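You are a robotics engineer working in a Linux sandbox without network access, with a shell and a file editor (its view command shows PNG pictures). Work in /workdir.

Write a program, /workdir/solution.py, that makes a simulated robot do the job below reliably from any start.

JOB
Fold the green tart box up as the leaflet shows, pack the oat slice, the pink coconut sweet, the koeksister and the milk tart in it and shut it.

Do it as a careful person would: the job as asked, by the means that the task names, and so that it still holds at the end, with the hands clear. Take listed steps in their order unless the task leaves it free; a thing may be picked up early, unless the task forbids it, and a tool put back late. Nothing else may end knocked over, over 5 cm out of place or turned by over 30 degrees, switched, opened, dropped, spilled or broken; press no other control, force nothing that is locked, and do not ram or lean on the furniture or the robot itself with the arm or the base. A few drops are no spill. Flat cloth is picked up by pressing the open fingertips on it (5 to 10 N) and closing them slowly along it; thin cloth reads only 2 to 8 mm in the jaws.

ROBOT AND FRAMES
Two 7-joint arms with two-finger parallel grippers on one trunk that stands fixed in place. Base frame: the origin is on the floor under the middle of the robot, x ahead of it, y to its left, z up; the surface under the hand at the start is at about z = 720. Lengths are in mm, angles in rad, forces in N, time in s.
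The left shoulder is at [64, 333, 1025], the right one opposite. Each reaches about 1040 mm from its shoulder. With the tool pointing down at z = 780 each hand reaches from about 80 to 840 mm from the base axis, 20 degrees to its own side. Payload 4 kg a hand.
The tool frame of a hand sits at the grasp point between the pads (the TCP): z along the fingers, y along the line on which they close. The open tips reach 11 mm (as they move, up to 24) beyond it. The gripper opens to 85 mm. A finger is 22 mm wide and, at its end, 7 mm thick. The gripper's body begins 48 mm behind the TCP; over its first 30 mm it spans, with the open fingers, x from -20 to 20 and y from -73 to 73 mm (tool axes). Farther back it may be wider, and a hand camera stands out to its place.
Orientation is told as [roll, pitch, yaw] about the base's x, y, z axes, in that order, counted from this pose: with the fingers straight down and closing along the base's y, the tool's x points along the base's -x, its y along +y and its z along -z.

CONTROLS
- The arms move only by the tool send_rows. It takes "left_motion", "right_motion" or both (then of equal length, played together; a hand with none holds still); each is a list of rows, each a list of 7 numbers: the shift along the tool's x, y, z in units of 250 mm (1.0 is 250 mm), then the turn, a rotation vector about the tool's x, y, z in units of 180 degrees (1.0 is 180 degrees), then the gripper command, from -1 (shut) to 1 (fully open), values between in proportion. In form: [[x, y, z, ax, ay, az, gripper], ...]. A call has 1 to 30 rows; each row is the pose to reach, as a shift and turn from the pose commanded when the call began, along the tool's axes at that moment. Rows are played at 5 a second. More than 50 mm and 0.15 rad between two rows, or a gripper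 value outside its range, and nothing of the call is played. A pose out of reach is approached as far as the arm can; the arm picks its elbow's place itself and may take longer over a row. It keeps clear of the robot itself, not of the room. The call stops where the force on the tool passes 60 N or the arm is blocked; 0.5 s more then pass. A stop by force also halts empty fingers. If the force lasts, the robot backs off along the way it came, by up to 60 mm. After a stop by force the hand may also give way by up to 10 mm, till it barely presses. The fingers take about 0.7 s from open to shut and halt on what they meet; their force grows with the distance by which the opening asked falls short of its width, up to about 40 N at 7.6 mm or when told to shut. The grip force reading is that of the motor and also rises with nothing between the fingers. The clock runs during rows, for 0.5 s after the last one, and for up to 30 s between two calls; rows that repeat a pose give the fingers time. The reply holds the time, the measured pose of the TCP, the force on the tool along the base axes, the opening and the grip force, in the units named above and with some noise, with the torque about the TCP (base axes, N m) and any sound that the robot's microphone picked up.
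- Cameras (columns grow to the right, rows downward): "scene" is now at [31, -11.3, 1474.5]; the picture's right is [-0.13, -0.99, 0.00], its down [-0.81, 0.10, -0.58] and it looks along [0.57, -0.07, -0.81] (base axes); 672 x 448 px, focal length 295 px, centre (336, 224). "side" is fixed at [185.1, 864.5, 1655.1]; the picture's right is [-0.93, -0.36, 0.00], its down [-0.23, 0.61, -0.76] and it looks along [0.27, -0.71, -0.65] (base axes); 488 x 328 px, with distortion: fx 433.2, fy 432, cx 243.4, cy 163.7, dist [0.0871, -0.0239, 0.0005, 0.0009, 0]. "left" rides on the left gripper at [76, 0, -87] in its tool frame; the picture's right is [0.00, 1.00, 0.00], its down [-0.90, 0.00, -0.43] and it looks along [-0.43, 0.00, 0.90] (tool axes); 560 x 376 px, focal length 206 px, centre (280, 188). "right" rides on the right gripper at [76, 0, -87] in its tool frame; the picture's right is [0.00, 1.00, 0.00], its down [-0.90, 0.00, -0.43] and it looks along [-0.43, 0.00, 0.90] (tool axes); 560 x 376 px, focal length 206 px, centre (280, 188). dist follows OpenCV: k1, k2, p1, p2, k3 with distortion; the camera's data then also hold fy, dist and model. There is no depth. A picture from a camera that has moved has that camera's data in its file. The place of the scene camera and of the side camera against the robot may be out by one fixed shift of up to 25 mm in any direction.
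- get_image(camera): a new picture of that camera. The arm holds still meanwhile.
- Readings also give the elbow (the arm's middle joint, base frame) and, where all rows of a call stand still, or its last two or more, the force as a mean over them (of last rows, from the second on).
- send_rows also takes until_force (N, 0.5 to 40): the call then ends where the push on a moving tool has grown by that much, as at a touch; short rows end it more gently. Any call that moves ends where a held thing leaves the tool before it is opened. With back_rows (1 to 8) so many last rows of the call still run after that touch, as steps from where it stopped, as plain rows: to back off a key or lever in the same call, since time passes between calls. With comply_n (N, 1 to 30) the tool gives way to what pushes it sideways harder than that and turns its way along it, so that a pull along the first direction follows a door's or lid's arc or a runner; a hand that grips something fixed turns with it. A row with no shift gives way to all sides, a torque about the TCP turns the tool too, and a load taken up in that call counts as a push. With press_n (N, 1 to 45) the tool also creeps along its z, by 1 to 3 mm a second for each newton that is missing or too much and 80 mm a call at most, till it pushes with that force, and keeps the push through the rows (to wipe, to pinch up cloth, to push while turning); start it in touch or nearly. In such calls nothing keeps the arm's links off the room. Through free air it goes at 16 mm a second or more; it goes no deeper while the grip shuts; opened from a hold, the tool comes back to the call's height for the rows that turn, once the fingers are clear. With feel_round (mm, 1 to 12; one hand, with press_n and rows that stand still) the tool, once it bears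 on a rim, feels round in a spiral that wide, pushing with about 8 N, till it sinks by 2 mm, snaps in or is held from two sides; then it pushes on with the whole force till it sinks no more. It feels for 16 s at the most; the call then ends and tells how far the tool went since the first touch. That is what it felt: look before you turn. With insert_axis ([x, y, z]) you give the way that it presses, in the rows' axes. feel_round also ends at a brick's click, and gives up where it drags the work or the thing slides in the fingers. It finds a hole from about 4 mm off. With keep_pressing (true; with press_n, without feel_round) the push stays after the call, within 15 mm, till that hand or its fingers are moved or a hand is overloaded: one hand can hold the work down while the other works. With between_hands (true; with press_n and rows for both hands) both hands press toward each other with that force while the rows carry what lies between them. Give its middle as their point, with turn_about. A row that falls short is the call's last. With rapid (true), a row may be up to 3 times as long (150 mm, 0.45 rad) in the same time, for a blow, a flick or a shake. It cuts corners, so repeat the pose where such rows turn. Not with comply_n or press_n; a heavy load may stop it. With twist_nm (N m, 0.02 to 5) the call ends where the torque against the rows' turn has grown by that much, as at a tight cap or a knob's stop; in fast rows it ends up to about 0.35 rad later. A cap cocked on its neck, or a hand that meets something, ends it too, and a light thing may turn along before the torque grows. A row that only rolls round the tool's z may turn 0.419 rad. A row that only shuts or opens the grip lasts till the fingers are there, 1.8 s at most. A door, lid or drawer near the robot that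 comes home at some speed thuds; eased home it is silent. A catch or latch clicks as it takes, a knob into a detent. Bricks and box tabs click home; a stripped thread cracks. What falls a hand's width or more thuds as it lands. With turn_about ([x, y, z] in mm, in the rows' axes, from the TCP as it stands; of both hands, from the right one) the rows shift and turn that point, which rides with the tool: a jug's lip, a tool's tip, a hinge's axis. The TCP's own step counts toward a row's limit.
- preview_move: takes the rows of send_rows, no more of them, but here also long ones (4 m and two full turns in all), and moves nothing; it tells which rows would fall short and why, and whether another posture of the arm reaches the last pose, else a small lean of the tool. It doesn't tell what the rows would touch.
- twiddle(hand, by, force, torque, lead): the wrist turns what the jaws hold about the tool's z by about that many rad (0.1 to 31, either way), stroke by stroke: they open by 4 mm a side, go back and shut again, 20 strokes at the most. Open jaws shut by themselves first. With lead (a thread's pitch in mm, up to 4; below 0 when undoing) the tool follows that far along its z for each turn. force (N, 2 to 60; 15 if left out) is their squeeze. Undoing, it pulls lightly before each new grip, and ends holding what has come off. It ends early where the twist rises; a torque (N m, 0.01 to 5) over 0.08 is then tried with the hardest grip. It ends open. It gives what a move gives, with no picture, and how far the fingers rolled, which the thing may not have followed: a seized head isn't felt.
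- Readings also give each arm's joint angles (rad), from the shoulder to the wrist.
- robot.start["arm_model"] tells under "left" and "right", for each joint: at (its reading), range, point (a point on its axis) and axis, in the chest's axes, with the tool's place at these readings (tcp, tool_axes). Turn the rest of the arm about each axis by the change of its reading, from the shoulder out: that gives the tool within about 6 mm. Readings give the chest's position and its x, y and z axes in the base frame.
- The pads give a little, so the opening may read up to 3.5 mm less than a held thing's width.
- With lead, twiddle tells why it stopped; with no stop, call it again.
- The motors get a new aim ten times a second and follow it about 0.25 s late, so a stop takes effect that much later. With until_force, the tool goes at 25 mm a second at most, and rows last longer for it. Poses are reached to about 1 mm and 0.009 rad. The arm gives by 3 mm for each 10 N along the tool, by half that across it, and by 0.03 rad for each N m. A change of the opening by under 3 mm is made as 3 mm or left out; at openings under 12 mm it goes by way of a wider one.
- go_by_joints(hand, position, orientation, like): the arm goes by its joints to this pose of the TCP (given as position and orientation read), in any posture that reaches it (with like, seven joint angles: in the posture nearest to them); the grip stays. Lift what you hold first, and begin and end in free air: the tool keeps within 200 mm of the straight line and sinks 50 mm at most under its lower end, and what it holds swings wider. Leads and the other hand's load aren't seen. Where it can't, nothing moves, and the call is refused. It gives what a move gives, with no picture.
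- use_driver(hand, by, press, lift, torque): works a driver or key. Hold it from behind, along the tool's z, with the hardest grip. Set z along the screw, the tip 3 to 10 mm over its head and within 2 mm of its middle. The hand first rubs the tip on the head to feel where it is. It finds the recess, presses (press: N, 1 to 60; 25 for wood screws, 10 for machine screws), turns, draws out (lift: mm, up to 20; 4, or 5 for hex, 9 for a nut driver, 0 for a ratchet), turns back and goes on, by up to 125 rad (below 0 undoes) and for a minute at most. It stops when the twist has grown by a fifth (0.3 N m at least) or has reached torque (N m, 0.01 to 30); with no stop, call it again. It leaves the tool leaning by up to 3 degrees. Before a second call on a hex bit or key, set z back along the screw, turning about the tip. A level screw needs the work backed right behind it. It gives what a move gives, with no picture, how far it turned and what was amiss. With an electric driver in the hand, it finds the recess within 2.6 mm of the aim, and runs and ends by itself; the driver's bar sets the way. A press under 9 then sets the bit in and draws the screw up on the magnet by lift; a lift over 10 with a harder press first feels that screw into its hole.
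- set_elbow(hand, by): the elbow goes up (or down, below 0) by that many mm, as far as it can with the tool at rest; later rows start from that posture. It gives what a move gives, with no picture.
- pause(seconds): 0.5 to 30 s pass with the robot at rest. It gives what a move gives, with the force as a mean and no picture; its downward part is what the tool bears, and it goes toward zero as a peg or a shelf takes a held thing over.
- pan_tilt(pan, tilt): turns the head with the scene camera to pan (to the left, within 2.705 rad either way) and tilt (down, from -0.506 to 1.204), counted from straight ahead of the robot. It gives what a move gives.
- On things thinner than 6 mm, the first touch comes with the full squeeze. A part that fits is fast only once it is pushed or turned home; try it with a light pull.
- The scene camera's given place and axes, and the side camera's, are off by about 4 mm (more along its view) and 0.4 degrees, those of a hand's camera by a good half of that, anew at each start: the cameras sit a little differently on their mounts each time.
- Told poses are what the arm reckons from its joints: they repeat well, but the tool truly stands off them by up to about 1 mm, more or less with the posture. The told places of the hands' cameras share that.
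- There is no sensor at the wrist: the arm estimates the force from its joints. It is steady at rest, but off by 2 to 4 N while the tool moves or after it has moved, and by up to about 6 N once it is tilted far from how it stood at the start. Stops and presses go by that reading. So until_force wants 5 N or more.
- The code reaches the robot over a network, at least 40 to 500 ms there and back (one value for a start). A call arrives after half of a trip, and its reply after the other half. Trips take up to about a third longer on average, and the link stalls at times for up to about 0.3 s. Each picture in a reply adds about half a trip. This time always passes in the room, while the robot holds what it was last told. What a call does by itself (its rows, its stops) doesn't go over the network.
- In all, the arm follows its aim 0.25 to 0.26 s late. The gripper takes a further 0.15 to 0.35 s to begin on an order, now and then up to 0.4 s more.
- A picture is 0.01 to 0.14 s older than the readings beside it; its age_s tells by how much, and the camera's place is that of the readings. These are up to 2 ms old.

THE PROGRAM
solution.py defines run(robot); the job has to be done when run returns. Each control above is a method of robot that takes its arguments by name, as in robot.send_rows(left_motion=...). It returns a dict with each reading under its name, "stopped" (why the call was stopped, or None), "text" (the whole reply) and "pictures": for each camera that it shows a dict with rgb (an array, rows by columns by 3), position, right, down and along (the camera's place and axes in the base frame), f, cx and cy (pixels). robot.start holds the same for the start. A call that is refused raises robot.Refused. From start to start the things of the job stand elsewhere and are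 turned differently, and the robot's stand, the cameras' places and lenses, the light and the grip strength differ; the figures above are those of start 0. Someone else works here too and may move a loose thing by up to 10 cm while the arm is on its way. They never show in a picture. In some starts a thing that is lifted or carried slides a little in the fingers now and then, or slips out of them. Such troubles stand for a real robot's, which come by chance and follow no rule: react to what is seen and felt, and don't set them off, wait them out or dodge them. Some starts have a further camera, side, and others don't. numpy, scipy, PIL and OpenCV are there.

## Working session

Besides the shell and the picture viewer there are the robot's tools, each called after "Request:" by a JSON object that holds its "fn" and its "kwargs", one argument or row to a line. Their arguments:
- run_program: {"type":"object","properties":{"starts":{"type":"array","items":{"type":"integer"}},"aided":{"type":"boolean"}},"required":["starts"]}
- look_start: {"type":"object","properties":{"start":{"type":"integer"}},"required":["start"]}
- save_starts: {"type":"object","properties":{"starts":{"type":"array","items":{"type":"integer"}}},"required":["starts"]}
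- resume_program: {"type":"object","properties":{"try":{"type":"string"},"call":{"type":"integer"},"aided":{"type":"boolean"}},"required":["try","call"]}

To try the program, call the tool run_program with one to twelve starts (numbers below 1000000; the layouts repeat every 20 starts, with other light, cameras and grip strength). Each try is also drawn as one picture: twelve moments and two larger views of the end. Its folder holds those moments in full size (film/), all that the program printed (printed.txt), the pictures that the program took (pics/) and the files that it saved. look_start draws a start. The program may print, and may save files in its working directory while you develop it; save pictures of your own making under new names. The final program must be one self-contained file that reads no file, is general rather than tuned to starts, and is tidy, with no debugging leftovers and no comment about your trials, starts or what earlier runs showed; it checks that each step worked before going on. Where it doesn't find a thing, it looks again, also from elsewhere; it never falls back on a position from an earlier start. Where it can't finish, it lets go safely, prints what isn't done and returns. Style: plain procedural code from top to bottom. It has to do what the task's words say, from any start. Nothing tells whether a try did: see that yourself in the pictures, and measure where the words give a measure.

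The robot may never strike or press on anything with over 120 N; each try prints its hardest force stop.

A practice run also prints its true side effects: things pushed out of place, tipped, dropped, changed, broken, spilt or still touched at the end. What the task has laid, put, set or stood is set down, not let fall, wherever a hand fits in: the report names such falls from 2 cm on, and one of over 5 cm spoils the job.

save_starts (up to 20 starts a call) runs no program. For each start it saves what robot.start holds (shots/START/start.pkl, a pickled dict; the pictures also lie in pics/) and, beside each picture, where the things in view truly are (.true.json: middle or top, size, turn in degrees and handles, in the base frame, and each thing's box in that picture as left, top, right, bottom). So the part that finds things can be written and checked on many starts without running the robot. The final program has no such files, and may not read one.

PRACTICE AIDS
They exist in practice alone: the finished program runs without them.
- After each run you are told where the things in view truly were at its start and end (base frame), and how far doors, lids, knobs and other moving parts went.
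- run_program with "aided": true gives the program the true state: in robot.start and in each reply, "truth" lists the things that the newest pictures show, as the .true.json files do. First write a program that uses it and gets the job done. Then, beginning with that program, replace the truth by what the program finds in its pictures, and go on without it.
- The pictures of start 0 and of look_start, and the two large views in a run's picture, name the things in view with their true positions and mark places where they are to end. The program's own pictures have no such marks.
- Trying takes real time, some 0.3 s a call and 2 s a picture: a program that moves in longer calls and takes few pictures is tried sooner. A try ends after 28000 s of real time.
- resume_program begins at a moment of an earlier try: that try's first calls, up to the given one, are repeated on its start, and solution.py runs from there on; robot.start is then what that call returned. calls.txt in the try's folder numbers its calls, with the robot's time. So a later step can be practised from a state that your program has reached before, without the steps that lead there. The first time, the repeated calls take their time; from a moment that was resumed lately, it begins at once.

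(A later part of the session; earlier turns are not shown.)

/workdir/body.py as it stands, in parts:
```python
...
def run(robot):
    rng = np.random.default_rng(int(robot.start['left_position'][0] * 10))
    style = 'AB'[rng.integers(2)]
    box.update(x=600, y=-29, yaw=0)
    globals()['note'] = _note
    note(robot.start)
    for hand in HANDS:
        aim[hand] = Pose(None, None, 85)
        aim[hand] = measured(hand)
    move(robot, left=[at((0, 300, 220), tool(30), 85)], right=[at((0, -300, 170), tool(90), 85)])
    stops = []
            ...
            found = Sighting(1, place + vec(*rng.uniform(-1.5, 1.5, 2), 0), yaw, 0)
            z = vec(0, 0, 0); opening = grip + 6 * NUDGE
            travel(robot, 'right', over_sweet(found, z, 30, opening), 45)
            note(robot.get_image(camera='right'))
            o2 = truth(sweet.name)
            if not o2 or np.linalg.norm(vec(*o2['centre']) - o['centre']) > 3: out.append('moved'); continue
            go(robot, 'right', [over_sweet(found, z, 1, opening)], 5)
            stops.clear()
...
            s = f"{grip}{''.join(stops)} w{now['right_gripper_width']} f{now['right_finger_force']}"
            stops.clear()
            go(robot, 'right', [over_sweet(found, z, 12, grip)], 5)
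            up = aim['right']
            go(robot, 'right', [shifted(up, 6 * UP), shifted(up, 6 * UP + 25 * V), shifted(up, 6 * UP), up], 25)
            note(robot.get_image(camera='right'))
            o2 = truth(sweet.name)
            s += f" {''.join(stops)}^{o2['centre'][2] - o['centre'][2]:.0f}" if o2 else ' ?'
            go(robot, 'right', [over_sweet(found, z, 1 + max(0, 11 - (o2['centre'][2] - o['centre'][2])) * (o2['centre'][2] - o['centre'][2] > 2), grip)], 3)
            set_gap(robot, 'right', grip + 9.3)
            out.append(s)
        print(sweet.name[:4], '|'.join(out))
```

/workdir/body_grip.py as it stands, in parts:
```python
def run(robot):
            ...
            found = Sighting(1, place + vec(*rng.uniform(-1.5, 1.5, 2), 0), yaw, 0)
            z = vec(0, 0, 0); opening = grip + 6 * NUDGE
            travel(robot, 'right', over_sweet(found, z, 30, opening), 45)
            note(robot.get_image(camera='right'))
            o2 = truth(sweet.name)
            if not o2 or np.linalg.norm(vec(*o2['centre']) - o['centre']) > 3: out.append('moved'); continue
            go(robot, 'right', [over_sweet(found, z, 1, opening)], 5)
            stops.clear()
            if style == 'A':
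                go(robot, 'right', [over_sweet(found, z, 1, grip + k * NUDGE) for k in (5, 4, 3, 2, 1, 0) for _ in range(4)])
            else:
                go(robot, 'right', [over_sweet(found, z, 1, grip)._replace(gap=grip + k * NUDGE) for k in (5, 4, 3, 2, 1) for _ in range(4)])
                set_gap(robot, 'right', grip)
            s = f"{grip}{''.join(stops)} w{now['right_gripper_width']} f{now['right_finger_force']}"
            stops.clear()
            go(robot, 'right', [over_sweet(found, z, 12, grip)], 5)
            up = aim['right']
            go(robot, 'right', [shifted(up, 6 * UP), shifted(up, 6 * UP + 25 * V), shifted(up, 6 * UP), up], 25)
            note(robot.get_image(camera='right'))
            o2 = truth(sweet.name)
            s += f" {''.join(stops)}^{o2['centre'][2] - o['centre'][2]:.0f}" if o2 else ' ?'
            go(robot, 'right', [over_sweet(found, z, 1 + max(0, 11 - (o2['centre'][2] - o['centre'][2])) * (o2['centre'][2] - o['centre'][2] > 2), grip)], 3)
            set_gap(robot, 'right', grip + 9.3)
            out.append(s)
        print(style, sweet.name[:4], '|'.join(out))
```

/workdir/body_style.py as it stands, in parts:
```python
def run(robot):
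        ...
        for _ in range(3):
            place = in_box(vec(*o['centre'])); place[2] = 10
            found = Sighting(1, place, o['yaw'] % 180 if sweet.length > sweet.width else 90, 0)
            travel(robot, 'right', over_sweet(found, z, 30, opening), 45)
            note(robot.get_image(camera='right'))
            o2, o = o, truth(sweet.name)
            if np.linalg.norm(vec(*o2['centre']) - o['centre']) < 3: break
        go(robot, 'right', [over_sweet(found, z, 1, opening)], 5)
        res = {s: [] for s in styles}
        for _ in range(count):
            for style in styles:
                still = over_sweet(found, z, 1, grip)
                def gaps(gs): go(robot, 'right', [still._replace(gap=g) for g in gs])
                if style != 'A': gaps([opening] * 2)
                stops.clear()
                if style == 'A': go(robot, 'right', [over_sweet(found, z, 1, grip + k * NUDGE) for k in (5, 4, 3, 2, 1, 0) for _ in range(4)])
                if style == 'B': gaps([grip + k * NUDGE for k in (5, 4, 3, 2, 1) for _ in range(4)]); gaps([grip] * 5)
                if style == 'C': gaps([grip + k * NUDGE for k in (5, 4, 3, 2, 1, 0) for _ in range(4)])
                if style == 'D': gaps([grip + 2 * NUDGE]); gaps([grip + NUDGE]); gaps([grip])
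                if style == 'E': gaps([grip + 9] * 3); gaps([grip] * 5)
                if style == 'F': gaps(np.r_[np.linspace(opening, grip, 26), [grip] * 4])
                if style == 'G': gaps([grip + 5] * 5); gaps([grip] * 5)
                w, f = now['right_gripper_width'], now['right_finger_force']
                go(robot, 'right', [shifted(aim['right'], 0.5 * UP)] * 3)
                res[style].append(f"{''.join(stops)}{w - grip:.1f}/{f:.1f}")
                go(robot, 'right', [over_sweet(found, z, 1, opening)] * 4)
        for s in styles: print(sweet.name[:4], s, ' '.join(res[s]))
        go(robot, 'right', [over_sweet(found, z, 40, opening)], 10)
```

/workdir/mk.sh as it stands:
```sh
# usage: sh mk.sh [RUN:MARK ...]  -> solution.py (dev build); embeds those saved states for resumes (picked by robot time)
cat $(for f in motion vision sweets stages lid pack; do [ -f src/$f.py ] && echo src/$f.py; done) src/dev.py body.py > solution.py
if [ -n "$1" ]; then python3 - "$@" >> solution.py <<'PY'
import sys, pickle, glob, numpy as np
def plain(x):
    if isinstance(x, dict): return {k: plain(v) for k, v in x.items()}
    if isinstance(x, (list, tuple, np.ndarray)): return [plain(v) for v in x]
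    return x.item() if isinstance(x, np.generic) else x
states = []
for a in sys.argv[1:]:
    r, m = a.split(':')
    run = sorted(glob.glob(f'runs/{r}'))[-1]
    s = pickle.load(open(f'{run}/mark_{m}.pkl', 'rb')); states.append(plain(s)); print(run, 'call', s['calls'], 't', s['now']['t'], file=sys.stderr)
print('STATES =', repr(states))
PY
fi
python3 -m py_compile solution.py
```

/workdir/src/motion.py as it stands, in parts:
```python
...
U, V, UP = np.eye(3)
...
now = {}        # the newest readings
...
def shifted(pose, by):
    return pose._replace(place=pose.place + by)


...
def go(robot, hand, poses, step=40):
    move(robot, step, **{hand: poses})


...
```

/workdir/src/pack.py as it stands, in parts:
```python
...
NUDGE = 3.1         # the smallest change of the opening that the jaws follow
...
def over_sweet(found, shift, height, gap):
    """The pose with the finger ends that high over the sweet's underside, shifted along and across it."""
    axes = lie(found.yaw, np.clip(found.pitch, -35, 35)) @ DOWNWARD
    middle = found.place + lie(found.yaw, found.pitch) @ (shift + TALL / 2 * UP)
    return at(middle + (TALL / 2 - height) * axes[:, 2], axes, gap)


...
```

Request:
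{"fn": "run_program", "kwargs": {
  "starts": [2,6],
  "aided": true
}}

```text
start 2: the program ran to its end; ended at 684 s after 365 calls; force stops 0; side effects: none; picture: runs/080_start2/film.png
truly, at the start (base frame, mm): green tart box middle [600.0, -29.0, 721.0], turned 0.0 degrees; oat slice middle [566.0, -355.0, 739.0], turned -98.0 degrees; green tart box inside top [600.0, -27.0, 723.0], turned 0.0 degrees; pink coconut sweet middle [501.0, -351.0, 740.0], turned -86.0 degrees; koeksister middle [630.0, -359.0, 740.0], turned -89.0 degrees; milk tart middle [700.0, -363.0, 740.0], turned -93.0 degrees; green tart box left side middle [483.0, -29.0, 721.0], turned to 0.0 degrees (shut 90.0, open 0.0); green tart box left back ear middle [483.0, 93.0, 721.0], turned to 0.0 degrees (shut 90.0, open 0.0); cake board middle [602.0, -358.0, 725.0], turned -93.0 degrees; green tart box left front ear middle [483.0, -151.0, 721.0], turned to -0.0 degrees (shut 90.0, open 0.0); green tart box left lid wing middle [493.0, 214.0, 721.0], turned to 0.0 degrees (shut 90.0, open 0.0); green tart box back wall middle [600.0, 94.0, 721.0], turned to -0.0 degrees (shut 90.0, open 0.0); green tart box front wall middle [600.0, -151.0, 721.0], turned to -0.0 degrees (shut 90.0, open 0.0); green tart box inner wall middle [600.0, -208.0, 721.0], turned to 0.0 degrees (shut 90.0, open 0.0); green tart box wall top middle [600.0, -180.0, 721.0], turned to -0.0 degrees (shut 90.0, open 0.0); right curtain middle [257.0, -535.0, 1430.0], slid to 480.9 (shut 0.0, open 566.0)
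truly, at the end (base frame, mm): green tart box middle [600.0, -29.0, 721.0], turned 0.0 degrees; oat slice middle [566.0, -355.0, 739.0], turned -98.0 degrees; green tart box inside top [600.0, -27.0, 723.0], turned 0.0 degrees; pink coconut sweet middle [500.0, -351.0, 740.0], turned -86.0 degrees; koeksister middle [630.0, -359.0, 740.0], turned -89.0 degrees; milk tart middle [701.0, -363.0, 740.0], turned -99.0 degrees; cake board middle [602.0, -358.0, 725.0], turned -93.0 degrees; green tart box inner wall middle [600.0, -208.0, 721.0], turned to 0.0 degrees (shut 90.0, open 0.0); green tart box wall top middle [600.0, -180.0, 721.0], turned to -0.0 degrees (shut 90.0, open 0.0); green tart box right front ear middle [717.0, -151.0, 721.0], turned to -0.0 degrees (shut 90.0, open 0.0); green tart box lid flap middle [600.0, 323.0, 721.0], turned to 0.0 degrees (shut 90.0, open 0.0); green tart box lid middle [600.0, 211.0, 721.0], turned to 0.0 degrees (shut 90.0, open 0.0); green tart box front wall middle [600.0, -151.0, 721.0], turned to -0.0 degrees (shut 90.0, open 0.0); green tart box left lid wing middle [493.0, 214.0, 721.0], turned to 0.0 degrees (shut 90.0, open 0.0); green tart box right lid wing middle [707.0, 214.0, 721.0], turned to 0.0 degrees (shut 90.0, open 0.0); green tart box back wall middle [600.0, 94.0, 721.0], turned to -0.0 degrees (shut 90.0, open 0.0)
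truly, parts that move: green tart box left side turns from 90 (shut) to 0 (open) degrees: 0 at the start, 0 to 0 on the way, 0 at the end; green tart box left back ear turns from 90 (shut) to 0 (open) degrees: 0 at the start, 0 to 0 on the way, 0 at the end; green tart box left front ear turns from 90 (shut) to 0 (open) degrees: -0 at the start, -0 to -0 on the way, -0 at the end; green tart box left lid wing turns from 90 (shut) to 0 (open) degrees: 0 at the start, 0 to 0 on the way, 0 at the end; green tart box back wall turns from 90 (shut) to 0 (open) degrees: -0 at the start, -0 to -0 on the way, -0 at the end; green tart box front wall turns from 90 (shut) to 0 (open) degrees: -0 at the start, -0 to -0 on the way, -0 at the end; green tart box inner wall turns from 90 (shut) to 0 (open) degrees: 0 at the start, 0 to 0 on the way, 0 at the end; green tart box wall top turns from 90 (shut) to 0 (open) degrees: -0 at the start, -0 to -0 on the way, -0 at the end
milk B L0.7/1.5 L0.7/1.0 0.4/0.8 0.4/0.5 L0.7/0.6 L0.4/1.0 L0.0/0.0 L0.4/1.1 L0.7/0.5 L0.0/0.5
milk C 0.4/0.9 L0.4/0.4 L0.7/0.7 L0.7/0.9 0.0/1.0 L0.4/0.6 0.4/0.8 0.4/0.3 0.0/1.1 0.4/0.6
milk D 0.7/1.0 0.7/0.9 L-6.3/8.2 0.4/0.7 0.4/0.5 L-6.3/10.4 L-5.6/13.1 L-1.7/4.6 0.4/0.5 L-1.7/4.7
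milk E L0.7/1.0 LL0.7/0.3 0.4/1.2 0.4/0.6 L0.0/0.6 0.0/1.1 L0.4/0.5 0.4/0.1 L0.7/0.6 L0.4/0.9
milk F 0.0/1.0 0.4/0.8 0.7/0.4 L0.0/1.0 0.4/0.9 L0.4/1.1 -0.3/1.3 LL-7.0/6.7 -0.7/1.2 0.4/0.6
milk G 0.4/0.9 0.7/1.2 LL2.8/0.0 0.4/1.1 L0.4/0.3 L0.7/0.6 0.0/1.5 0.4/0.6 0.4/0.2 L0.4/0.3
milk A 0.7/0.6 0.4/0.6 0.4/1.2 0.4/1.3 L0.4/0.8 -0.3/1.5 0.4/0.7 L0.4/0.9 L0.4/1.0 L0.4/0.8

start 6: the program ran to its end; ended at 751 s after 362 calls; force stops 0; side effects: none; picture: runs/080_start6/film.png
truly, at the start (base frame, mm): green tart box middle [600.0, -29.0, 721.0], turned 0.0 degrees; oat slice middle [556.0, -327.0, 739.0], turned -96.0 degrees; green tart box inside top [600.0, -27.0, 723.0], turned 0.0 degrees; pink coconut sweet middle [490.0, -325.0, 740.0], turned -84.0 degrees; koeksister middle [620.0, -328.0, 740.0], turned -87.0 degrees; milk tart middle [690.0, -330.0, 740.0], turned -91.0 degrees; green tart box left back ear middle [483.0, 93.0, 721.0], turned to 0.0 degrees (shut 90.0, open 0.0); green tart box left side middle [483.0, -29.0, 721.0], turned to 0.0 degrees (shut 90.0, open 0.0); cake board middle [592.0, -328.0, 725.0], turned -91.0 degrees; green tart box left lid wing middle [493.0, 214.0, 721.0], turned to 0.0 degrees (shut 90.0, open 0.0); green tart box left front ear middle [483.0, -151.0, 721.0], turned to -0.0 degrees (shut 90.0, open 0.0); green tart box back wall middle [600.0, 94.0, 721.0], turned to -0.0 degrees (shut 90.0, open 0.0); green tart box lid middle [600.0, 211.0, 721.0], turned to 0.0 degrees (shut 90.0, open 0.0); green tart box front wall middle [600.0, -151.0, 721.0], turned to -0.0 degrees (shut 90.0, open 0.0); green tart box inner wall middle [600.0, -208.0, 721.0], turned to 0.0 degrees (shut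 90.0, open 0.0); right curtain middle [257.0, -535.0, 1430.0], slid to 480.9 (shut 0.0, open 566.0)
truly, at the end (base frame, mm): green tart box middle [600.0, -29.0, 721.0], turned 0.0 degrees; oat slice middle [556.0, -327.0, 739.0], turned -96.0 degrees; green tart box inside top [600.0, -27.0, 723.0], turned 0.0 degrees; pink coconut sweet middle [490.0, -325.0, 740.0], turned -84.0 degrees; koeksister middle [620.0, -328.0, 740.0], turned -87.0 degrees; milk tart middle [691.0, -331.0, 740.0], turned -99.0 degrees; cake board middle [592.0, -328.0, 725.0], turned -91.0 degrees; green tart box inner wall middle [600.0, -208.0, 721.0], turned to 0.0 degrees (shut 90.0, open 0.0); green tart box wall top middle [600.0, -180.0, 721.0], turned to -0.0 degrees (shut 90.0, open 0.0); green tart box right front ear middle [717.0, -151.0, 721.0], turned to -0.0 degrees (shut 90.0, open 0.0); green tart box front wall middle [600.0, -151.0, 721.0], turned to -0.0 degrees (shut 90.0, open 0.0); green tart box lid flap middle [600.0, 323.0, 721.0], turned to 0.0 degrees (shut 90.0, open 0.0); green tart box lid middle [600.0, 211.0, 721.0], turned to 0.0 degrees (shut 90.0, open 0.0); green tart box right lid wing middle [707.0, 214.0, 721.0], turned to 0.0 degrees (shut 90.0, open 0.0); green tart box left lid wing middle [493.0, 214.0, 721.0], turned to 0.0 degrees (shut 90.0, open 0.0); green tart box left front ear middle [483.0, -151.0, 721.0], turned to -0.0 degrees (shut 90.0, open 0.0)
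truly, parts that move: green tart box left back ear turns from 90 (shut) to 0 (open) degrees: 0 at the start, 0 to 0 on the way, 0 at the end; green tart box left side turns from 90 (shut) to 0 (open) degrees: 0 at the start, 0 to 0 on the way, 0 at the end; green tart box left lid wing turns from 90 (shut) to 0 (open) degrees: 0 at the start, 0 to 0 on the way, 0 at the end; green tart box left front ear turns from 90 (shut) to 0 (open) degrees: -0 at the start, -0 to -0 on the way, -0 at the end; green tart box back wall turns from 90 (shut) to 0 (open) degrees: -0 at the start, -0 to -0 on the way, -0 at the end; green tart box lid turns from 90 (shut) to 0 (open) degrees: 0 at the start, 0 to 0 on the way, 0 at the end; green tart box front wall turns from 90 (shut) to 0 (open) degrees: -0 at the start, -0 to -0 on the way, -0 at the end; green tart box inner wall turns from 90 (shut) to 0 (open) degrees: 0 at the start, 0 to 0 on the way, 0 at the end
milk B 0.0/1.5 L1.2/0.8 L0.0/1.7 L0.3/0.6 L0.0/1.4 L0.9/0.8 0.0/1.6 0.0/1.2 0.3/1.3 0.3/1.0
milk C L0.0/1.6 -0.9/1.6 0.9/1.0 L0.9/1.1 L0.3/1.0 L0.9/0.5 L0.3/0.5 0.3/0.7 0.0/1.2 L0.3/1.0
milk D L0.0/1.3 -0.3/2.1 L0.9/0.7 0.0/2.2 L-3.9/9.3 L-4.8/7.8 0.0/1.2 L-5.7/7.7 0.3/1.2 0.0/0.9
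milk E 0.9/1.4 0.9/1.0 L0.9/0.5 L0.9/0.7 0.0/0.9 0.0/1.0 0.3/1.0 0.0/1.2 0.0/1.1 0.3/1.0
milk F 0.9/1.3 0.9/0.9 L0.9/0.8 L0.9/0.9 0.0/2.0 0.9/1.1 0.0/1.0 L0.9/0.2 0.0/1.6 0.0/0.8
milk G L0.3/1.0 0.3/1.9 L0.9/1.3 L0.9/1.8 0.3/0.7 L0.9/0.9 0.3/0.8 L0.9/0.8 0.3/0.9 0.3/0.9
milk A L0.3/0.9 L0.9/0.6 L0.9/1.2 L0.3/0.8 L0.3/1.4 L0.9/0.3 L0.3/0.9 0.0/1.2 0.0/1.3 L0.3/0.9
```

```bash
cd /workdir; python3 - <<'EOF'
s = open('body_grip.py').read()
a = s.index("            if style == 'A':"); b = s.index("            s = f\"{grip}")
s = s[:a] + """            loose = 30.5
            go(robot, 'right', [over_sweet(found, z, 1, loose + k * NUDGE) for k in (4, 3, 2, 1, 0) for _ in range(3)])
            go(robot, 'right', [over_sweet(found, z, 23, loose)], 4)
            go(robot, 'right', [over_sweet(found, z, 23, g) for g in [grip - 4] * 5 + [grip] * 5])
            w0, f0 = now['right_gripper_width'], now['right_contact_force'][2]
            go(robot, 'right', [over_sweet(found, z, 1, grip)], 1.5)
            stops.append(f" {w0} z{now['right_contact_force'][2] - f0:.0f}")
""" + s[b:]
s = s.replace("print(style, sweet.name[:4],", "print(sweet.name[:4],").replace("f\"{grip}{''.join(stops)} w", "f\"{grip}{''.join(stops)} w")
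open('body_wedge.py', 'w').write(s)
EOF
(echo "PLAN = ((2, (26.5, 26.5, 26.5, 25.5, 25.5, 25.5, 26.5, 27.2)),)"; cat body_wedge.py) > body.py; sh mk.sh
```

```text
(no output)
```

Request:
{"fn": "run_program", "kwargs": {
  "starts": [1,2,6,9],
  "aided": true
}}

```text
start 1: the program ran to its end; ended at 180 s after 98 calls; force stops 0; side effects: koeksister broken; picture: runs/081_start1/film.png
truly, at the start (base frame, mm): green tart box middle [600.0, -29.0, 721.0], turned 0.0 degrees; oat slice middle [566.0, -347.0, 739.0], turned -105.0 degrees; green tart box inside top [600.0, -27.0, 723.0], turned 0.0 degrees; pink coconut sweet middle [501.0, -335.0, 740.0], turned -93.0 degrees; koeksister middle [629.0, -359.0, 740.0], turned -96.0 degrees; milk tart middle [697.0, -372.0, 740.0], turned -100.0 degrees; green tart box left side middle [483.0, -29.0, 721.0], turned to 0.0 degrees (shut 90.0, open 0.0); green tart box left back ear middle [483.0, 93.0, 721.0], turned to 0.0 degrees (shut 90.0, open 0.0); green tart box left front ear middle [483.0, -151.0, 721.0], turned to -0.0 degrees (shut 90.0, open 0.0); cake board middle [601.0, -354.0, 725.0], turned -100.0 degrees; green tart box left lid wing middle [493.0, 214.0, 721.0], turned to 0.0 degrees (shut 90.0, open 0.0); green tart box back wall middle [600.0, 94.0, 721.0], turned to -0.0 degrees (shut 90.0, open 0.0); green tart box front wall middle [600.0, -151.0, 721.0], turned to -0.0 degrees (shut 90.0, open 0.0); green tart box wall top middle [600.0, -180.0, 721.0], turned to -0.0 degrees (shut 90.0, open 0.0); green tart box lid middle [600.0, 211.0, 721.0], turned to 0.0 degrees (shut 90.0, open 0.0); green tart box inner wall middle [600.0, -208.0, 721.0], turned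 to 0.0 degrees (shut 90.0, open 0.0)
truly, at the end (base frame, mm): green tart box middle [600.0, -29.0, 721.0], turned 0.0 degrees; oat slice middle [566.0, -348.0, 739.0], turned -105.0 degrees; green tart box inside top [600.0, -27.0, 723.0], turned 0.0 degrees; pink coconut sweet middle [501.0, -336.0, 740.0], turned -93.0 degrees; koeksister middle [638.0, -349.0, 739.0], turned -88.0 degrees; milk tart middle [713.0, -377.0, 739.0], turned -100.0 degrees; cake board middle [601.0, -354.0, 725.0], turned -100.0 degrees; green tart box inner wall middle [600.0, -208.0, 721.0], turned to 0.0 degrees (shut 90.0, open 0.0); green tart box wall top middle [600.0, -180.0, 721.0], turned to -0.0 degrees (shut 90.0, open 0.0); green tart box front wall middle [600.0, -151.0, 721.0], turned to -0.0 degrees (shut 90.0, open 0.0); green tart box right front ear middle [717.0, -151.0, 721.0], turned to -0.0 degrees (shut 90.0, open 0.0); green tart box lid flap middle [600.0, 323.0, 721.0], turned to 0.0 degrees (shut 90.0, open 0.0); green tart box lid middle [600.0, 211.0, 721.0], turned to 0.0 degrees (shut 90.0, open 0.0); green tart box left front ear middle [483.0, -151.0, 721.0], turned to -0.0 degrees (shut 90.0, open 0.0); green tart box right lid wing middle [707.0, 214.0, 721.0], turned to 0.0 degrees (shut 90.0, open 0.0); green tart box left lid wing middle [493.0, 214.0, 721.0], turned to 0.0 degrees (shut 90.0, open 0.0)
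truly, parts that move: green tart box left side turns from 90 (shut) to 0 (open) degrees: 0 at the start, 0 to 0 on the way, 0 at the end; green tart box left back ear turns from 90 (shut) to 0 (open) degrees: 0 at the start, 0 to 0 on the way, 0 at the end; green tart box left front ear turns from 90 (shut) to 0 (open) degrees: -0 at the start, -0 to -0 on the way, -0 at the end; green tart box left lid wing turns from 90 (shut) to 0 (open) degrees: 0 at the start, 0 to 0 on the way, 0 at the end; green tart box back wall turns from 90 (shut) to 0 (open) degrees: -0 at the start, -0 to -0 on the way, -0 at the end; green tart box front wall turns from 90 (shut) to 0 (open) degrees: -0 at the start, -0 to -0 on the way, -0 at the end; green tart box wall top turns from 90 (shut) to 0 (open) degrees: -0 at the start, -0 to -0 on the way, -0 at the end; green tart box lid turns from 90 (shut) to 0 (open) degrees: 0 at the start, 0 to 0 on the way, 0 at the end
koek 26.5 26.4 z15 w28.4 f4.0 L^-1|26.5 26.0 z1 w26.4 f0.3 ^0|26.5 26.0 z1 w26.4 f1.1 ^12|moved|25.5 25.2 z2 w25.6 f1.0 ^0|25.5 25.6 z1 w26.0 f0.8 ^0|26.5 26.8 z2 w25.6 f1.7 ^0|27.2 27.2 z3 w27.6 f0.7 ^0

start 2: the program ran to its end; ended at 185 s after 100 calls; force stops 0; side effects: koeksister broken; picture: runs/081_start2/film.png
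truly, at the start (base frame, mm): green tart box middle [600.0, -29.0, 721.0], turned 0.0 degrees; oat slice middle [566.0, -355.0, 739.0], turned -98.0 degrees; green tart box inside top [600.0, -27.0, 723.0], turned 0.0 degrees; pink coconut sweet middle [501.0, -351.0, 740.0], turned -86.0 degrees; koeksister middle [630.0, -359.0, 740.0], turned -89.0 degrees; milk tart middle [700.0, -363.0, 740.0], turned -93.0 degrees; green tart box left side middle [483.0, -29.0, 721.0], turned to 0.0 degrees (shut 90.0, open 0.0); green tart box left back ear middle [483.0, 93.0, 721.0], turned to 0.0 degrees (shut 90.0, open 0.0); cake board middle [602.0, -358.0, 725.0], turned -93.0 degrees; green tart box left front ear middle [483.0, -151.0, 721.0], turned to -0.0 degrees (shut 90.0, open 0.0); green tart box left lid wing middle [493.0, 214.0, 721.0], turned to 0.0 degrees (shut 90.0, open 0.0); green tart box back wall middle [600.0, 94.0, 721.0], turned to -0.0 degrees (shut 90.0, open 0.0); green tart box front wall middle [600.0, -151.0, 721.0], turned to -0.0 degrees (shut 90.0, open 0.0); green tart box inner wall middle [600.0, -208.0, 721.0], turned to 0.0 degrees (shut 90.0, open 0.0); green tart box wall top middle [600.0, -180.0, 721.0], turned to -0.0 degrees (shut 90.0, open 0.0); right curtain middle [257.0, -535.0, 1430.0], slid to 480.9 (shut 0.0, open 566.0)
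truly, at the end (base frame, mm): green tart box middle [600.0, -29.0, 721.0], turned 0.0 degrees; oat slice middle [567.0, -355.0, 739.0], turned -98.0 degrees; green tart box inside top [600.0, -27.0, 723.0], turned 0.0 degrees; pink coconut sweet middle [501.0, -351.0, 740.0], turned -86.0 degrees; koeksister middle [634.0, -354.0, 739.0], turned -90.0 degrees; milk tart middle [701.0, -364.0, 740.0], turned -93.0 degrees; cake board middle [603.0, -358.0, 725.0], turned -93.0 degrees; green tart box inner wall middle [600.0, -208.0, 721.0], turned to 0.0 degrees (shut 90.0, open 0.0); green tart box wall top middle [600.0, -180.0, 721.0], turned to -0.0 degrees (shut 90.0, open 0.0); green tart box front wall middle [600.0, -151.0, 721.0], turned to -0.0 degrees (shut 90.0, open 0.0); green tart box right front ear middle [717.0, -151.0, 721.0], turned to -0.0 degrees (shut 90.0, open 0.0); green tart box lid flap middle [600.0, 323.0, 721.0], turned to 0.0 degrees (shut 90.0, open 0.0); green tart box lid middle [600.0, 211.0, 721.0], turned to 0.0 degrees (shut 90.0, open 0.0); green tart box left lid wing middle [493.0, 214.0, 721.0], turned to 0.0 degrees (shut 90.0, open 0.0); green tart box right lid wing middle [707.0, 214.0, 721.0], turned to 0.0 degrees (shut 90.0, open 0.0); green tart box left front ear middle [483.0, -151.0, 721.0], turned to -0.0 degrees (shut 90.0, open 0.0)
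truly, parts that move: green tart box left side turns from 90 (shut) to 0 (open) degrees: 0 at the start, 0 to 0 on the way, 0 at the end; green tart box left back ear turns from 90 (shut) to 0 (open) degrees: 0 at the start, 0 to 0 on the way, 0 at the end; green tart box left front ear turns from 90 (shut) to 0 (open) degrees: -0 at the start, -0 to -0 on the way, -0 at the end; green tart box left lid wing turns from 90 (shut) to 0 (open) degrees: 0 at the start, 0 to 0 on the way, 0 at the end; green tart box back wall turns from 90 (shut) to 0 (open) degrees: -0 at the start, -0 to -0 on the way, -0 at the end; green tart box front wall turns from 90 (shut) to 0 (open) degrees: -0 at the start, -0 to -0 on the way, -0 at the end; green tart box inner wall turns from 90 (shut) to 0 (open) degrees: 0 at the start, 0 to 0 on the way, 0 at the end; green tart box wall top turns from 90 (shut) to 0 (open) degrees: -0 at the start, -0 to -0 on the way, -0 at the end
koek 26.5 26.9 z-0 w27.3 f1.0 ^11|26.5 26.9 z2 w26.9 f2.2 ^11|26.5 26.2 z12 w28.3 f4.9 L^2|25.5 25.9 z15 w26.2 f2.4 ^0|25.5 25.5 z1 w25.9 f0.3 ^-1|25.5 25.9 z10 w27.3 f5.3 L^0|moved|27.2 26.9 z11 w28.7 f4.6 L^0

start 6: the program ran to its end; ended at 222 s after 107 calls; force stops 0; side effects: koeksister broken; picture: runs/081_start6/film.png
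truly, at the start (base frame, mm): green tart box middle [600.0, -29.0, 721.0], turned 0.0 degrees; oat slice middle [556.0, -327.0, 739.0], turned -96.0 degrees; green tart box inside top [600.0, -27.0, 723.0], turned 0.0 degrees; pink coconut sweet middle [490.0, -325.0, 740.0], turned -84.0 degrees; koeksister middle [620.0, -328.0, 740.0], turned -87.0 degrees; milk tart middle [690.0, -330.0, 740.0], turned -91.0 degrees; green tart box left back ear middle [483.0, 93.0, 721.0], turned to 0.0 degrees (shut 90.0, open 0.0); green tart box left side middle [483.0, -29.0, 721.0], turned to 0.0 degrees (shut 90.0, open 0.0); cake board middle [592.0, -328.0, 725.0], turned -91.0 degrees; green tart box left lid wing middle [493.0, 214.0, 721.0], turned to 0.0 degrees (shut 90.0, open 0.0); green tart box left front ear middle [483.0, -151.0, 721.0], turned to -0.0 degrees (shut 90.0, open 0.0); green tart box back wall middle [600.0, 94.0, 721.0], turned to -0.0 degrees (shut 90.0, open 0.0); green tart box lid middle [600.0, 211.0, 721.0], turned to 0.0 degrees (shut 90.0, open 0.0); green tart box front wall middle [600.0, -151.0, 721.0], turned to -0.0 degrees (shut 90.0, open 0.0); green tart box inner wall middle [600.0, -208.0, 721.0], turned to 0.0 degrees (shut 90.0, open 0.0); right curtain middle [257.0, -535.0, 1430.0], slid to 480.9 (shut 0.0, open 566.0)
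truly, at the end (base frame, mm): green tart box middle [600.0, -29.0, 721.0], turned 0.0 degrees; oat slice middle [556.0, -327.0, 739.0], turned -96.0 degrees; green tart box inside top [600.0, -27.0, 723.0], turned 0.0 degrees; pink coconut sweet middle [490.0, -325.0, 740.0], turned -84.0 degrees; koeksister middle [630.0, -328.0, 740.0], turned -87.0 degrees; milk tart middle [704.0, -331.0, 740.0], turned -96.0 degrees; cake board middle [592.0, -328.0, 725.0], turned -91.0 degrees; green tart box inner wall middle [600.0, -208.0, 721.0], turned to 0.0 degrees (shut 90.0, open 0.0); green tart box wall top middle [600.0, -180.0, 721.0], turned to -0.0 degrees (shut 90.0, open 0.0); green tart box front wall middle [600.0, -151.0, 721.0], turned to -0.0 degrees (shut 90.0, open 0.0); green tart box right front ear middle [717.0, -151.0, 721.0], turned to -0.0 degrees (shut 90.0, open 0.0); green tart box left front ear middle [483.0, -151.0, 721.0], turned to -0.0 degrees (shut 90.0, open 0.0); green tart box lid flap middle [600.0, 323.0, 721.0], turned to 0.0 degrees (shut 90.0, open 0.0); green tart box lid middle [600.0, 211.0, 721.0], turned to 0.0 degrees (shut 90.0, open 0.0); green tart box right lid wing middle [707.0, 214.0, 721.0], turned to 0.0 degrees (shut 90.0, open 0.0); green tart box left lid wing middle [493.0, 214.0, 721.0], turned to 0.0 degrees (shut 90.0, open 0.0)
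truly, parts that move: green tart box left back ear turns from 90 (shut) to 0 (open) degrees: 0 at the start, 0 to 0 on the way, 0 at the end; green tart box left side turns from 90 (shut) to 0 (open) degrees: 0 at the start, 0 to 0 on the way, 0 at the end; green tart box left lid wing turns from 90 (shut) to 0 (open) degrees: 0 at the start, 0 to 0 on the way, 0 at the end; green tart box left front ear turns from 90 (shut) to 0 (open) degrees: -0 at the start, -0 to -0 on the way, -0 at the end; green tart box back wall turns from 90 (shut) to 0 (open) degrees: -0 at the start, -0 to -0 on the way, -0 at the end; green tart box lid turns from 90 (shut) to 0 (open) degrees: 0 at the start, 0 to 0 on the way, 0 at the end; green tart box front wall turns from 90 (shut) to 0 (open) degrees: -0 at the start, -0 to -0 on the way, -0 at the end; green tart box inner wall turns from 90 (shut) to 0 (open) degrees: 0 at the start, 0 to 0 on the way, 0 at the end
koek 26.5 26.7 z2 w26.7 f0.6 ^8|26.5 26.7 z1 w26.7 f0.5 ^11|26.5 26.7 z2 w27.3 f0.4 ^0|25.5 26.1 z2 w25.5 f0.7 ^10|25.5 25.5 z4 w26.1 f1.8 ^10|25.5 26.1 z2 w25.5 f0.0 ^0|26.5 26.7 z3 w26.7 f0.2 ^0|27.2 26.7 z4 w26.7 f0.1 ^0

start 9: the program ran to its end; ended at 192 s after 98 calls; force stops 0; side effects: koeksister broken; milk tart is still touched; picture: runs/081_start9/film.png
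truly, at the start (base frame, mm): green tart box middle [600.0, -29.0, 721.0], turned 0.0 degrees; oat slice middle [562.0, -363.0, 739.0], turned -91.0 degrees; green tart box inside top [600.0, -27.0, 723.0], turned 0.0 degrees; pink coconut sweet middle [496.0, -368.0, 740.0], turned -79.0 degrees; koeksister middle [626.0, -358.0, 740.0], turned -82.0 degrees; milk tart middle [696.0, -353.0, 740.0], turned -86.0 degrees; green tart box left back ear middle [483.0, 93.0, 721.0], turned to 0.0 degrees (shut 90.0, open 0.0); green tart box left side middle [483.0, -29.0, 721.0], turned to 0.0 degrees (shut 90.0, open 0.0); green tart box left lid wing middle [493.0, 214.0, 721.0], turned to 0.0 degrees (shut 90.0, open 0.0); green tart box left front ear middle [483.0, -151.0, 721.0], turned to -0.0 degrees (shut 90.0, open 0.0); cake board middle [598.0, -360.0, 725.0], turned -86.0 degrees; green tart box back wall middle [600.0, 93.0, 721.0], turned to -0.0 degrees (shut 90.0, open 0.0); green tart box lid middle [600.0, 210.0, 721.0], turned to 0.0 degrees (shut 90.0, open 0.0); right curtain middle [257.0, -535.0, 1430.0], slid to 480.9 (shut 0.0, open 566.0); green tart box front wall middle [600.0, -151.0, 721.0], turned to -0.0 degrees (shut 90.0, open 0.0); green tart box wall top middle [600.0, -180.0, 721.0], turned to -0.0 degrees (shut 90.0, open 0.0)
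truly, at the end (base frame, mm): green tart box middle [600.0, -29.0, 721.0], turned 0.0 degrees; oat slice middle [563.0, -363.0, 739.0], turned -91.0 degrees; green tart box inside top [600.0, -27.0, 723.0], turned 0.0 degrees; pink coconut sweet middle [497.0, -368.0, 740.0], turned -79.0 degrees; koeksister middle [645.0, -353.0, 739.0], turned -81.0 degrees; milk tart middle [694.0, -355.0, 754.0], turned -85.0 degrees; cake board middle [599.0, -360.0, 725.0], turned -86.0 degrees; green tart box inner wall middle [600.0, -208.0, 721.0], turned to 0.0 degrees (shut 90.0, open 0.0); green tart box wall top middle [600.0, -180.0, 721.0], turned to -0.0 degrees (shut 90.0, open 0.0); green tart box front wall middle [600.0, -151.0, 721.0], turned to -0.0 degrees (shut 90.0, open 0.0); green tart box right front ear middle [717.0, -151.0, 721.0], turned to -0.0 degrees (shut 90.0, open 0.0); green tart box lid flap middle [600.0, 323.0, 721.0], turned to 0.0 degrees (shut 90.0, open 0.0); green tart box lid middle [600.0, 210.0, 721.0], turned to 0.0 degrees (shut 90.0, open 0.0); green tart box right lid wing middle [707.0, 214.0, 721.0], turned to 0.0 degrees (shut 90.0, open 0.0); green tart box left lid wing middle [493.0, 214.0, 721.0], turned to 0.0 degrees (shut 90.0, open 0.0); green tart box left front ear middle [483.0, -151.0, 721.0], turned to -0.0 degrees (shut 90.0, open 0.0)
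truly, parts that move: green tart box left back ear turns from 90 (shut) to 0 (open) degrees: 0 at the start, 0 to 0 on the way, 0 at the end; green tart box left side turns from 90 (shut) to 0 (open) degrees: 0 at the start, 0 to 0 on the way, 0 at the end; green tart box left lid wing turns from 90 (shut) to 0 (open) degrees: 0 at the start, 0 to 0 on the way, 0 at the end; green tart box left front ear turns from 90 (shut) to 0 (open) degrees: -0 at the start, -0 to -0 on the way, -0 at the end; green tart box back wall turns from 90 (shut) to 0 (open) degrees: -0 at the start, -0 to -0 on the way, -0 at the end; green tart box lid turns from 90 (shut) to 0 (open) degrees: 0 at the start, 0 to 0 on the way, 0 at the end; right curtain slides from 0 (shut) to 566 (open) mm: 480.9 at the start, 480.9 to 480.9 on the way, 480.9 at the end; green tart box front wall turns from 90 (shut) to 0 (open) degrees: -0 at the start, -0 to -0 on the way, -0 at the end
koek 26.5 26.5 z5 w28.1 f3.8 ^10|26.5 26.1 z16 w28.5 f4.3 ^1|26.5 26.9 z4 w26.5 f1.9 ^10|25.5 25.4 z17 w26.5 f2.5 ^-1|25.5 25.7 z2 w26.1 f1.2 ^-1|25.5 25.4 z1 w25.7 f1.1 ^11|moved|27.2 27.7 z2 w26.9 f0.1 ^10
```

```bash
cd /workdir; python3 - <<'EOF'
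s = open('body_style.py').read()
a = s.index("        res = {s: []"); 
s = s[:a] + """        still = over_sweet(found, z, 1, grip)
        def one(g, n=1):
            r = robot.send_rows(right_motion=[[0, 0, 0, 0, 0, 0, g / 42.5 - 1]] * n)
            return r
        for start, g in styles:
            out = []
            for _ in range(count):
                t0 = one(start, 3)['t']
                r = one(g)
                r2 = robot.pause(seconds=0.5)
                r3 = robot.pause(seconds=0.5)
                d = [x['right_gripper_width'] - g for x in (r, r2, r3)]
                out.append(('L' if r['stopped'] else '') + (f"{d[0]:.1f}" if np.ptp(d) < 0.5 else f"[{r['t'] - t0:.1f}s {d[0]:.0f},{d[1]:.0f},{d[2]:.1f} f{r['right_finger_force']:.0f}]"))
            print(sweet.name[:4], start, g, f"f{r3['right_finger_force']}", ' '.join(out))
        one(opening, 3)
        go(robot, 'right', [over_sweet(found, z, 40, opening)], 10)
"""
open('body_probe.py', 'w').write(s)
EOF
(echo "PLAN = ((3, 52.8, ((71, 66), (62, 56), (62, 54.5), (62, 53.5), (62, 52.5), (62, 51)), 12), (2, 27, ((34, 28.2), (34, 27.6), (34, 27)), 12))"; cat body_probe.py) > body.py; sh mk.sh
```

```text
(no output)
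```

Request:
{"fn": "run_program", "kwargs": {
  "starts": [6],
  "aided": true
}}

```text
start 6: the program ran to its end; ended at 714 s after 449 calls; force stops 0; side effects: none; picture: runs/082_start6/film.png
truly, at the start (base frame, mm): green tart box middle [600.0, -29.0, 721.0], turned 0.0 degrees; oat slice middle [556.0, -327.0, 739.0], turned -96.0 degrees; green tart box inside top [600.0, -27.0, 723.0], turned 0.0 degrees; pink coconut sweet middle [490.0, -325.0, 740.0], turned -84.0 degrees; koeksister middle [620.0, -328.0, 740.0], turned -87.0 degrees; milk tart middle [690.0, -330.0, 740.0], turned -91.0 degrees; green tart box left back ear middle [483.0, 93.0, 721.0], turned to 0.0 degrees (shut 90.0, open 0.0); green tart box left side middle [483.0, -29.0, 721.0], turned to 0.0 degrees (shut 90.0, open 0.0); cake board middle [592.0, -328.0, 725.0], turned -91.0 degrees; green tart box left lid wing middle [493.0, 214.0, 721.0], turned to 0.0 degrees (shut 90.0, open 0.0); green tart box left front ear middle [483.0, -151.0, 721.0], turned to -0.0 degrees (shut 90.0, open 0.0); green tart box back wall middle [600.0, 94.0, 721.0], turned to -0.0 degrees (shut 90.0, open 0.0); green tart box lid middle [600.0, 211.0, 721.0], turned to 0.0 degrees (shut 90.0, open 0.0); green tart box front wall middle [600.0, -151.0, 721.0], turned to -0.0 degrees (shut 90.0, open 0.0); green tart box inner wall middle [600.0, -208.0, 721.0], turned to 0.0 degrees (shut 90.0, open 0.0); right curtain middle [257.0, -535.0, 1430.0], slid to 480.9 (shut 0.0, open 566.0)
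truly, at the end (base frame, mm): green tart box middle [600.0, -29.0, 721.0], turned 0.0 degrees; oat slice middle [556.0, -327.0, 739.0], turned -96.0 degrees; green tart box inside top [600.0, -27.0, 723.0], turned 0.0 degrees; pink coconut sweet middle [490.0, -325.0, 740.0], turned -84.0 degrees; koeksister middle [621.0, -328.0, 740.0], turned -87.0 degrees; milk tart middle [691.0, -329.0, 740.0], turned -93.0 degrees; cake board middle [592.0, -328.0, 725.0], turned -91.0 degrees; green tart box inner wall middle [600.0, -208.0, 721.0], turned to 0.0 degrees (shut 90.0, open 0.0); green tart box wall top middle [600.0, -180.0, 721.0], turned to -0.0 degrees (shut 90.0, open 0.0); green tart box front wall middle [600.0, -151.0, 721.0], turned to -0.0 degrees (shut 90.0, open 0.0); green tart box right front ear middle [717.0, -151.0, 721.0], turned to -0.0 degrees (shut 90.0, open 0.0); green tart box left front ear middle [483.0, -151.0, 721.0], turned to -0.0 degrees (shut 90.0, open 0.0); green tart box lid flap middle [600.0, 323.0, 721.0], turned to 0.0 degrees (shut 90.0, open 0.0); green tart box lid middle [600.0, 211.0, 721.0], turned to 0.0 degrees (shut 90.0, open 0.0); green tart box right lid wing middle [707.0, 214.0, 721.0], turned to 0.0 degrees (shut 90.0, open 0.0); green tart box left lid wing middle [493.0, 214.0, 721.0], turned to 0.0 degrees (shut 90.0, open 0.0)
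truly, parts that move: green tart box left back ear turns from 90 (shut) to 0 (open) degrees: 0 at the start, 0 to 0 on the way, 0 at the end; green tart box left side turns from 90 (shut) to 0 (open) degrees: 0 at the start, 0 to 0 on the way, 0 at the end; green tart box left lid wing turns from 90 (shut) to 0 (open) degrees: 0 at the start, 0 to 0 on the way, 0 at the end; green tart box left front ear turns from 90 (shut) to 0 (open) degrees: -0 at the start, -0 to -0 on the way, -0 at the end; green tart box back wall turns from 90 (shut) to 0 (open) degrees: -0 at the start, -0 to -0 on the way, -0 at the end; green tart box lid turns from 90 (shut) to 0 (open) degrees: 0 at the start, 0 to 0 on the way, 0 at the end; green tart box front wall turns from 90 (shut) to 0 (open) degrees: -0 at the start, -0 to -0 on the way, -0 at the end; green tart box inner wall turns from 90 (shut) to 0 (open) degrees: 0 at the start, 0 to 0 on the way, 0 at the end
milk 71 66 f0.4 0.3 0.3 0.9 0.0 0.3 0.9 0.0 0.3 0.9 0.0 0.3 0.3
milk 62 56 f0.0 0.7 0.4 0.4 0.4 0.4 0.7 0.7 0.7 0.7 0.7 0.1 0.1
milk 62 54.5 f0.2 L0.4 L0.7 0.4 0.7 L0.7 0.4 0.7 [1.3s -3,0,0.4 f11] 0.4 L0.7 0.4 L0.7
milk 62 53.5 f0.7 0.5 L0.5 [1.7s 0,-0,-0.4 f2] 0.2 [2.0s -5,1,0.8 f7] [1.5s 1,1,1.4 f1] [1.5s 1,1,0.8 f2] L[2.6s 3,0,0.8 f0] 0.5 0.2 [2.3s 1,1,0.8 f0] [1.5s 0,2,0.5 f6]
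milk 62 52.5 f1.4 L0.6 L1.2 0.6 L[2.4s 1,1,0.6 f2] [1.3s -1,1,1.2 f16] L0.6 L[2.3s 1,1,1.2 f1] 0.6 L0.6 L[2.4s 1,1,0.6 f3] 0.3 0.3
milk 62 51 f0.7 [2.7s 0,2,1.5 f6] 0.9 -0.3 [1.5s 2,10,2.1 f2] 0.9 [1.7s -3,-4,-4.2 f12] L1.5 L[2.3s 1,0,0.3 f4] [1.6s 2,1,0.9 f2] [1.5s 2,1,0.9 f2] -0.3 L1.5
koek 34 28.2 f0.8 0.6 0.6 0.3 0.6 0.3 0.6 0.6 0.6 0.3 0.6 0.3 0.6
koek 34 27.6 f0.0 [1.4s -4,0,0.0 f12] 0.0 0.0 0.0 0.0 0.0 0.0 0.0 0.0 0.0 0.0 0.0
koek 34 27 f0.1 0.6 0.6 0.6 0.6 0.6 0.6 0.6 0.6 0.6 0.6 0.6 0.6
```

```bash
cd /workdir; python3 - <<'EOF'
s = open('body_grip.py').read()
s = s.replace("style = 'AB'[rng.integers(2)]", "style = 'A'").replace("[shifted(up, 6 * UP), shifted(up, 6 * UP + 25 * V), shifted(up, 6 * UP), up], 25)", "[shifted(up, 6 * UP), shifted(up, 6 * UP + 100 * V), shifted(up, 6 * UP), up], 25)")
s = s.replace(" f{now['right_finger_force']}\"", "\"").replace("print(style, sweet.name[:4],", "print(")
open('body_grip.py', 'w').write(s)
EOF
(echo "PLAN = ((2, (28.4, 28.4, 28.1, 28.1, 28.1, 27.8, 27.8, 27.8, 27.5, 27.5, 27.5)),)"; cat body_grip.py) > body.py; sh mk.sh
```

```text
(no output)
```

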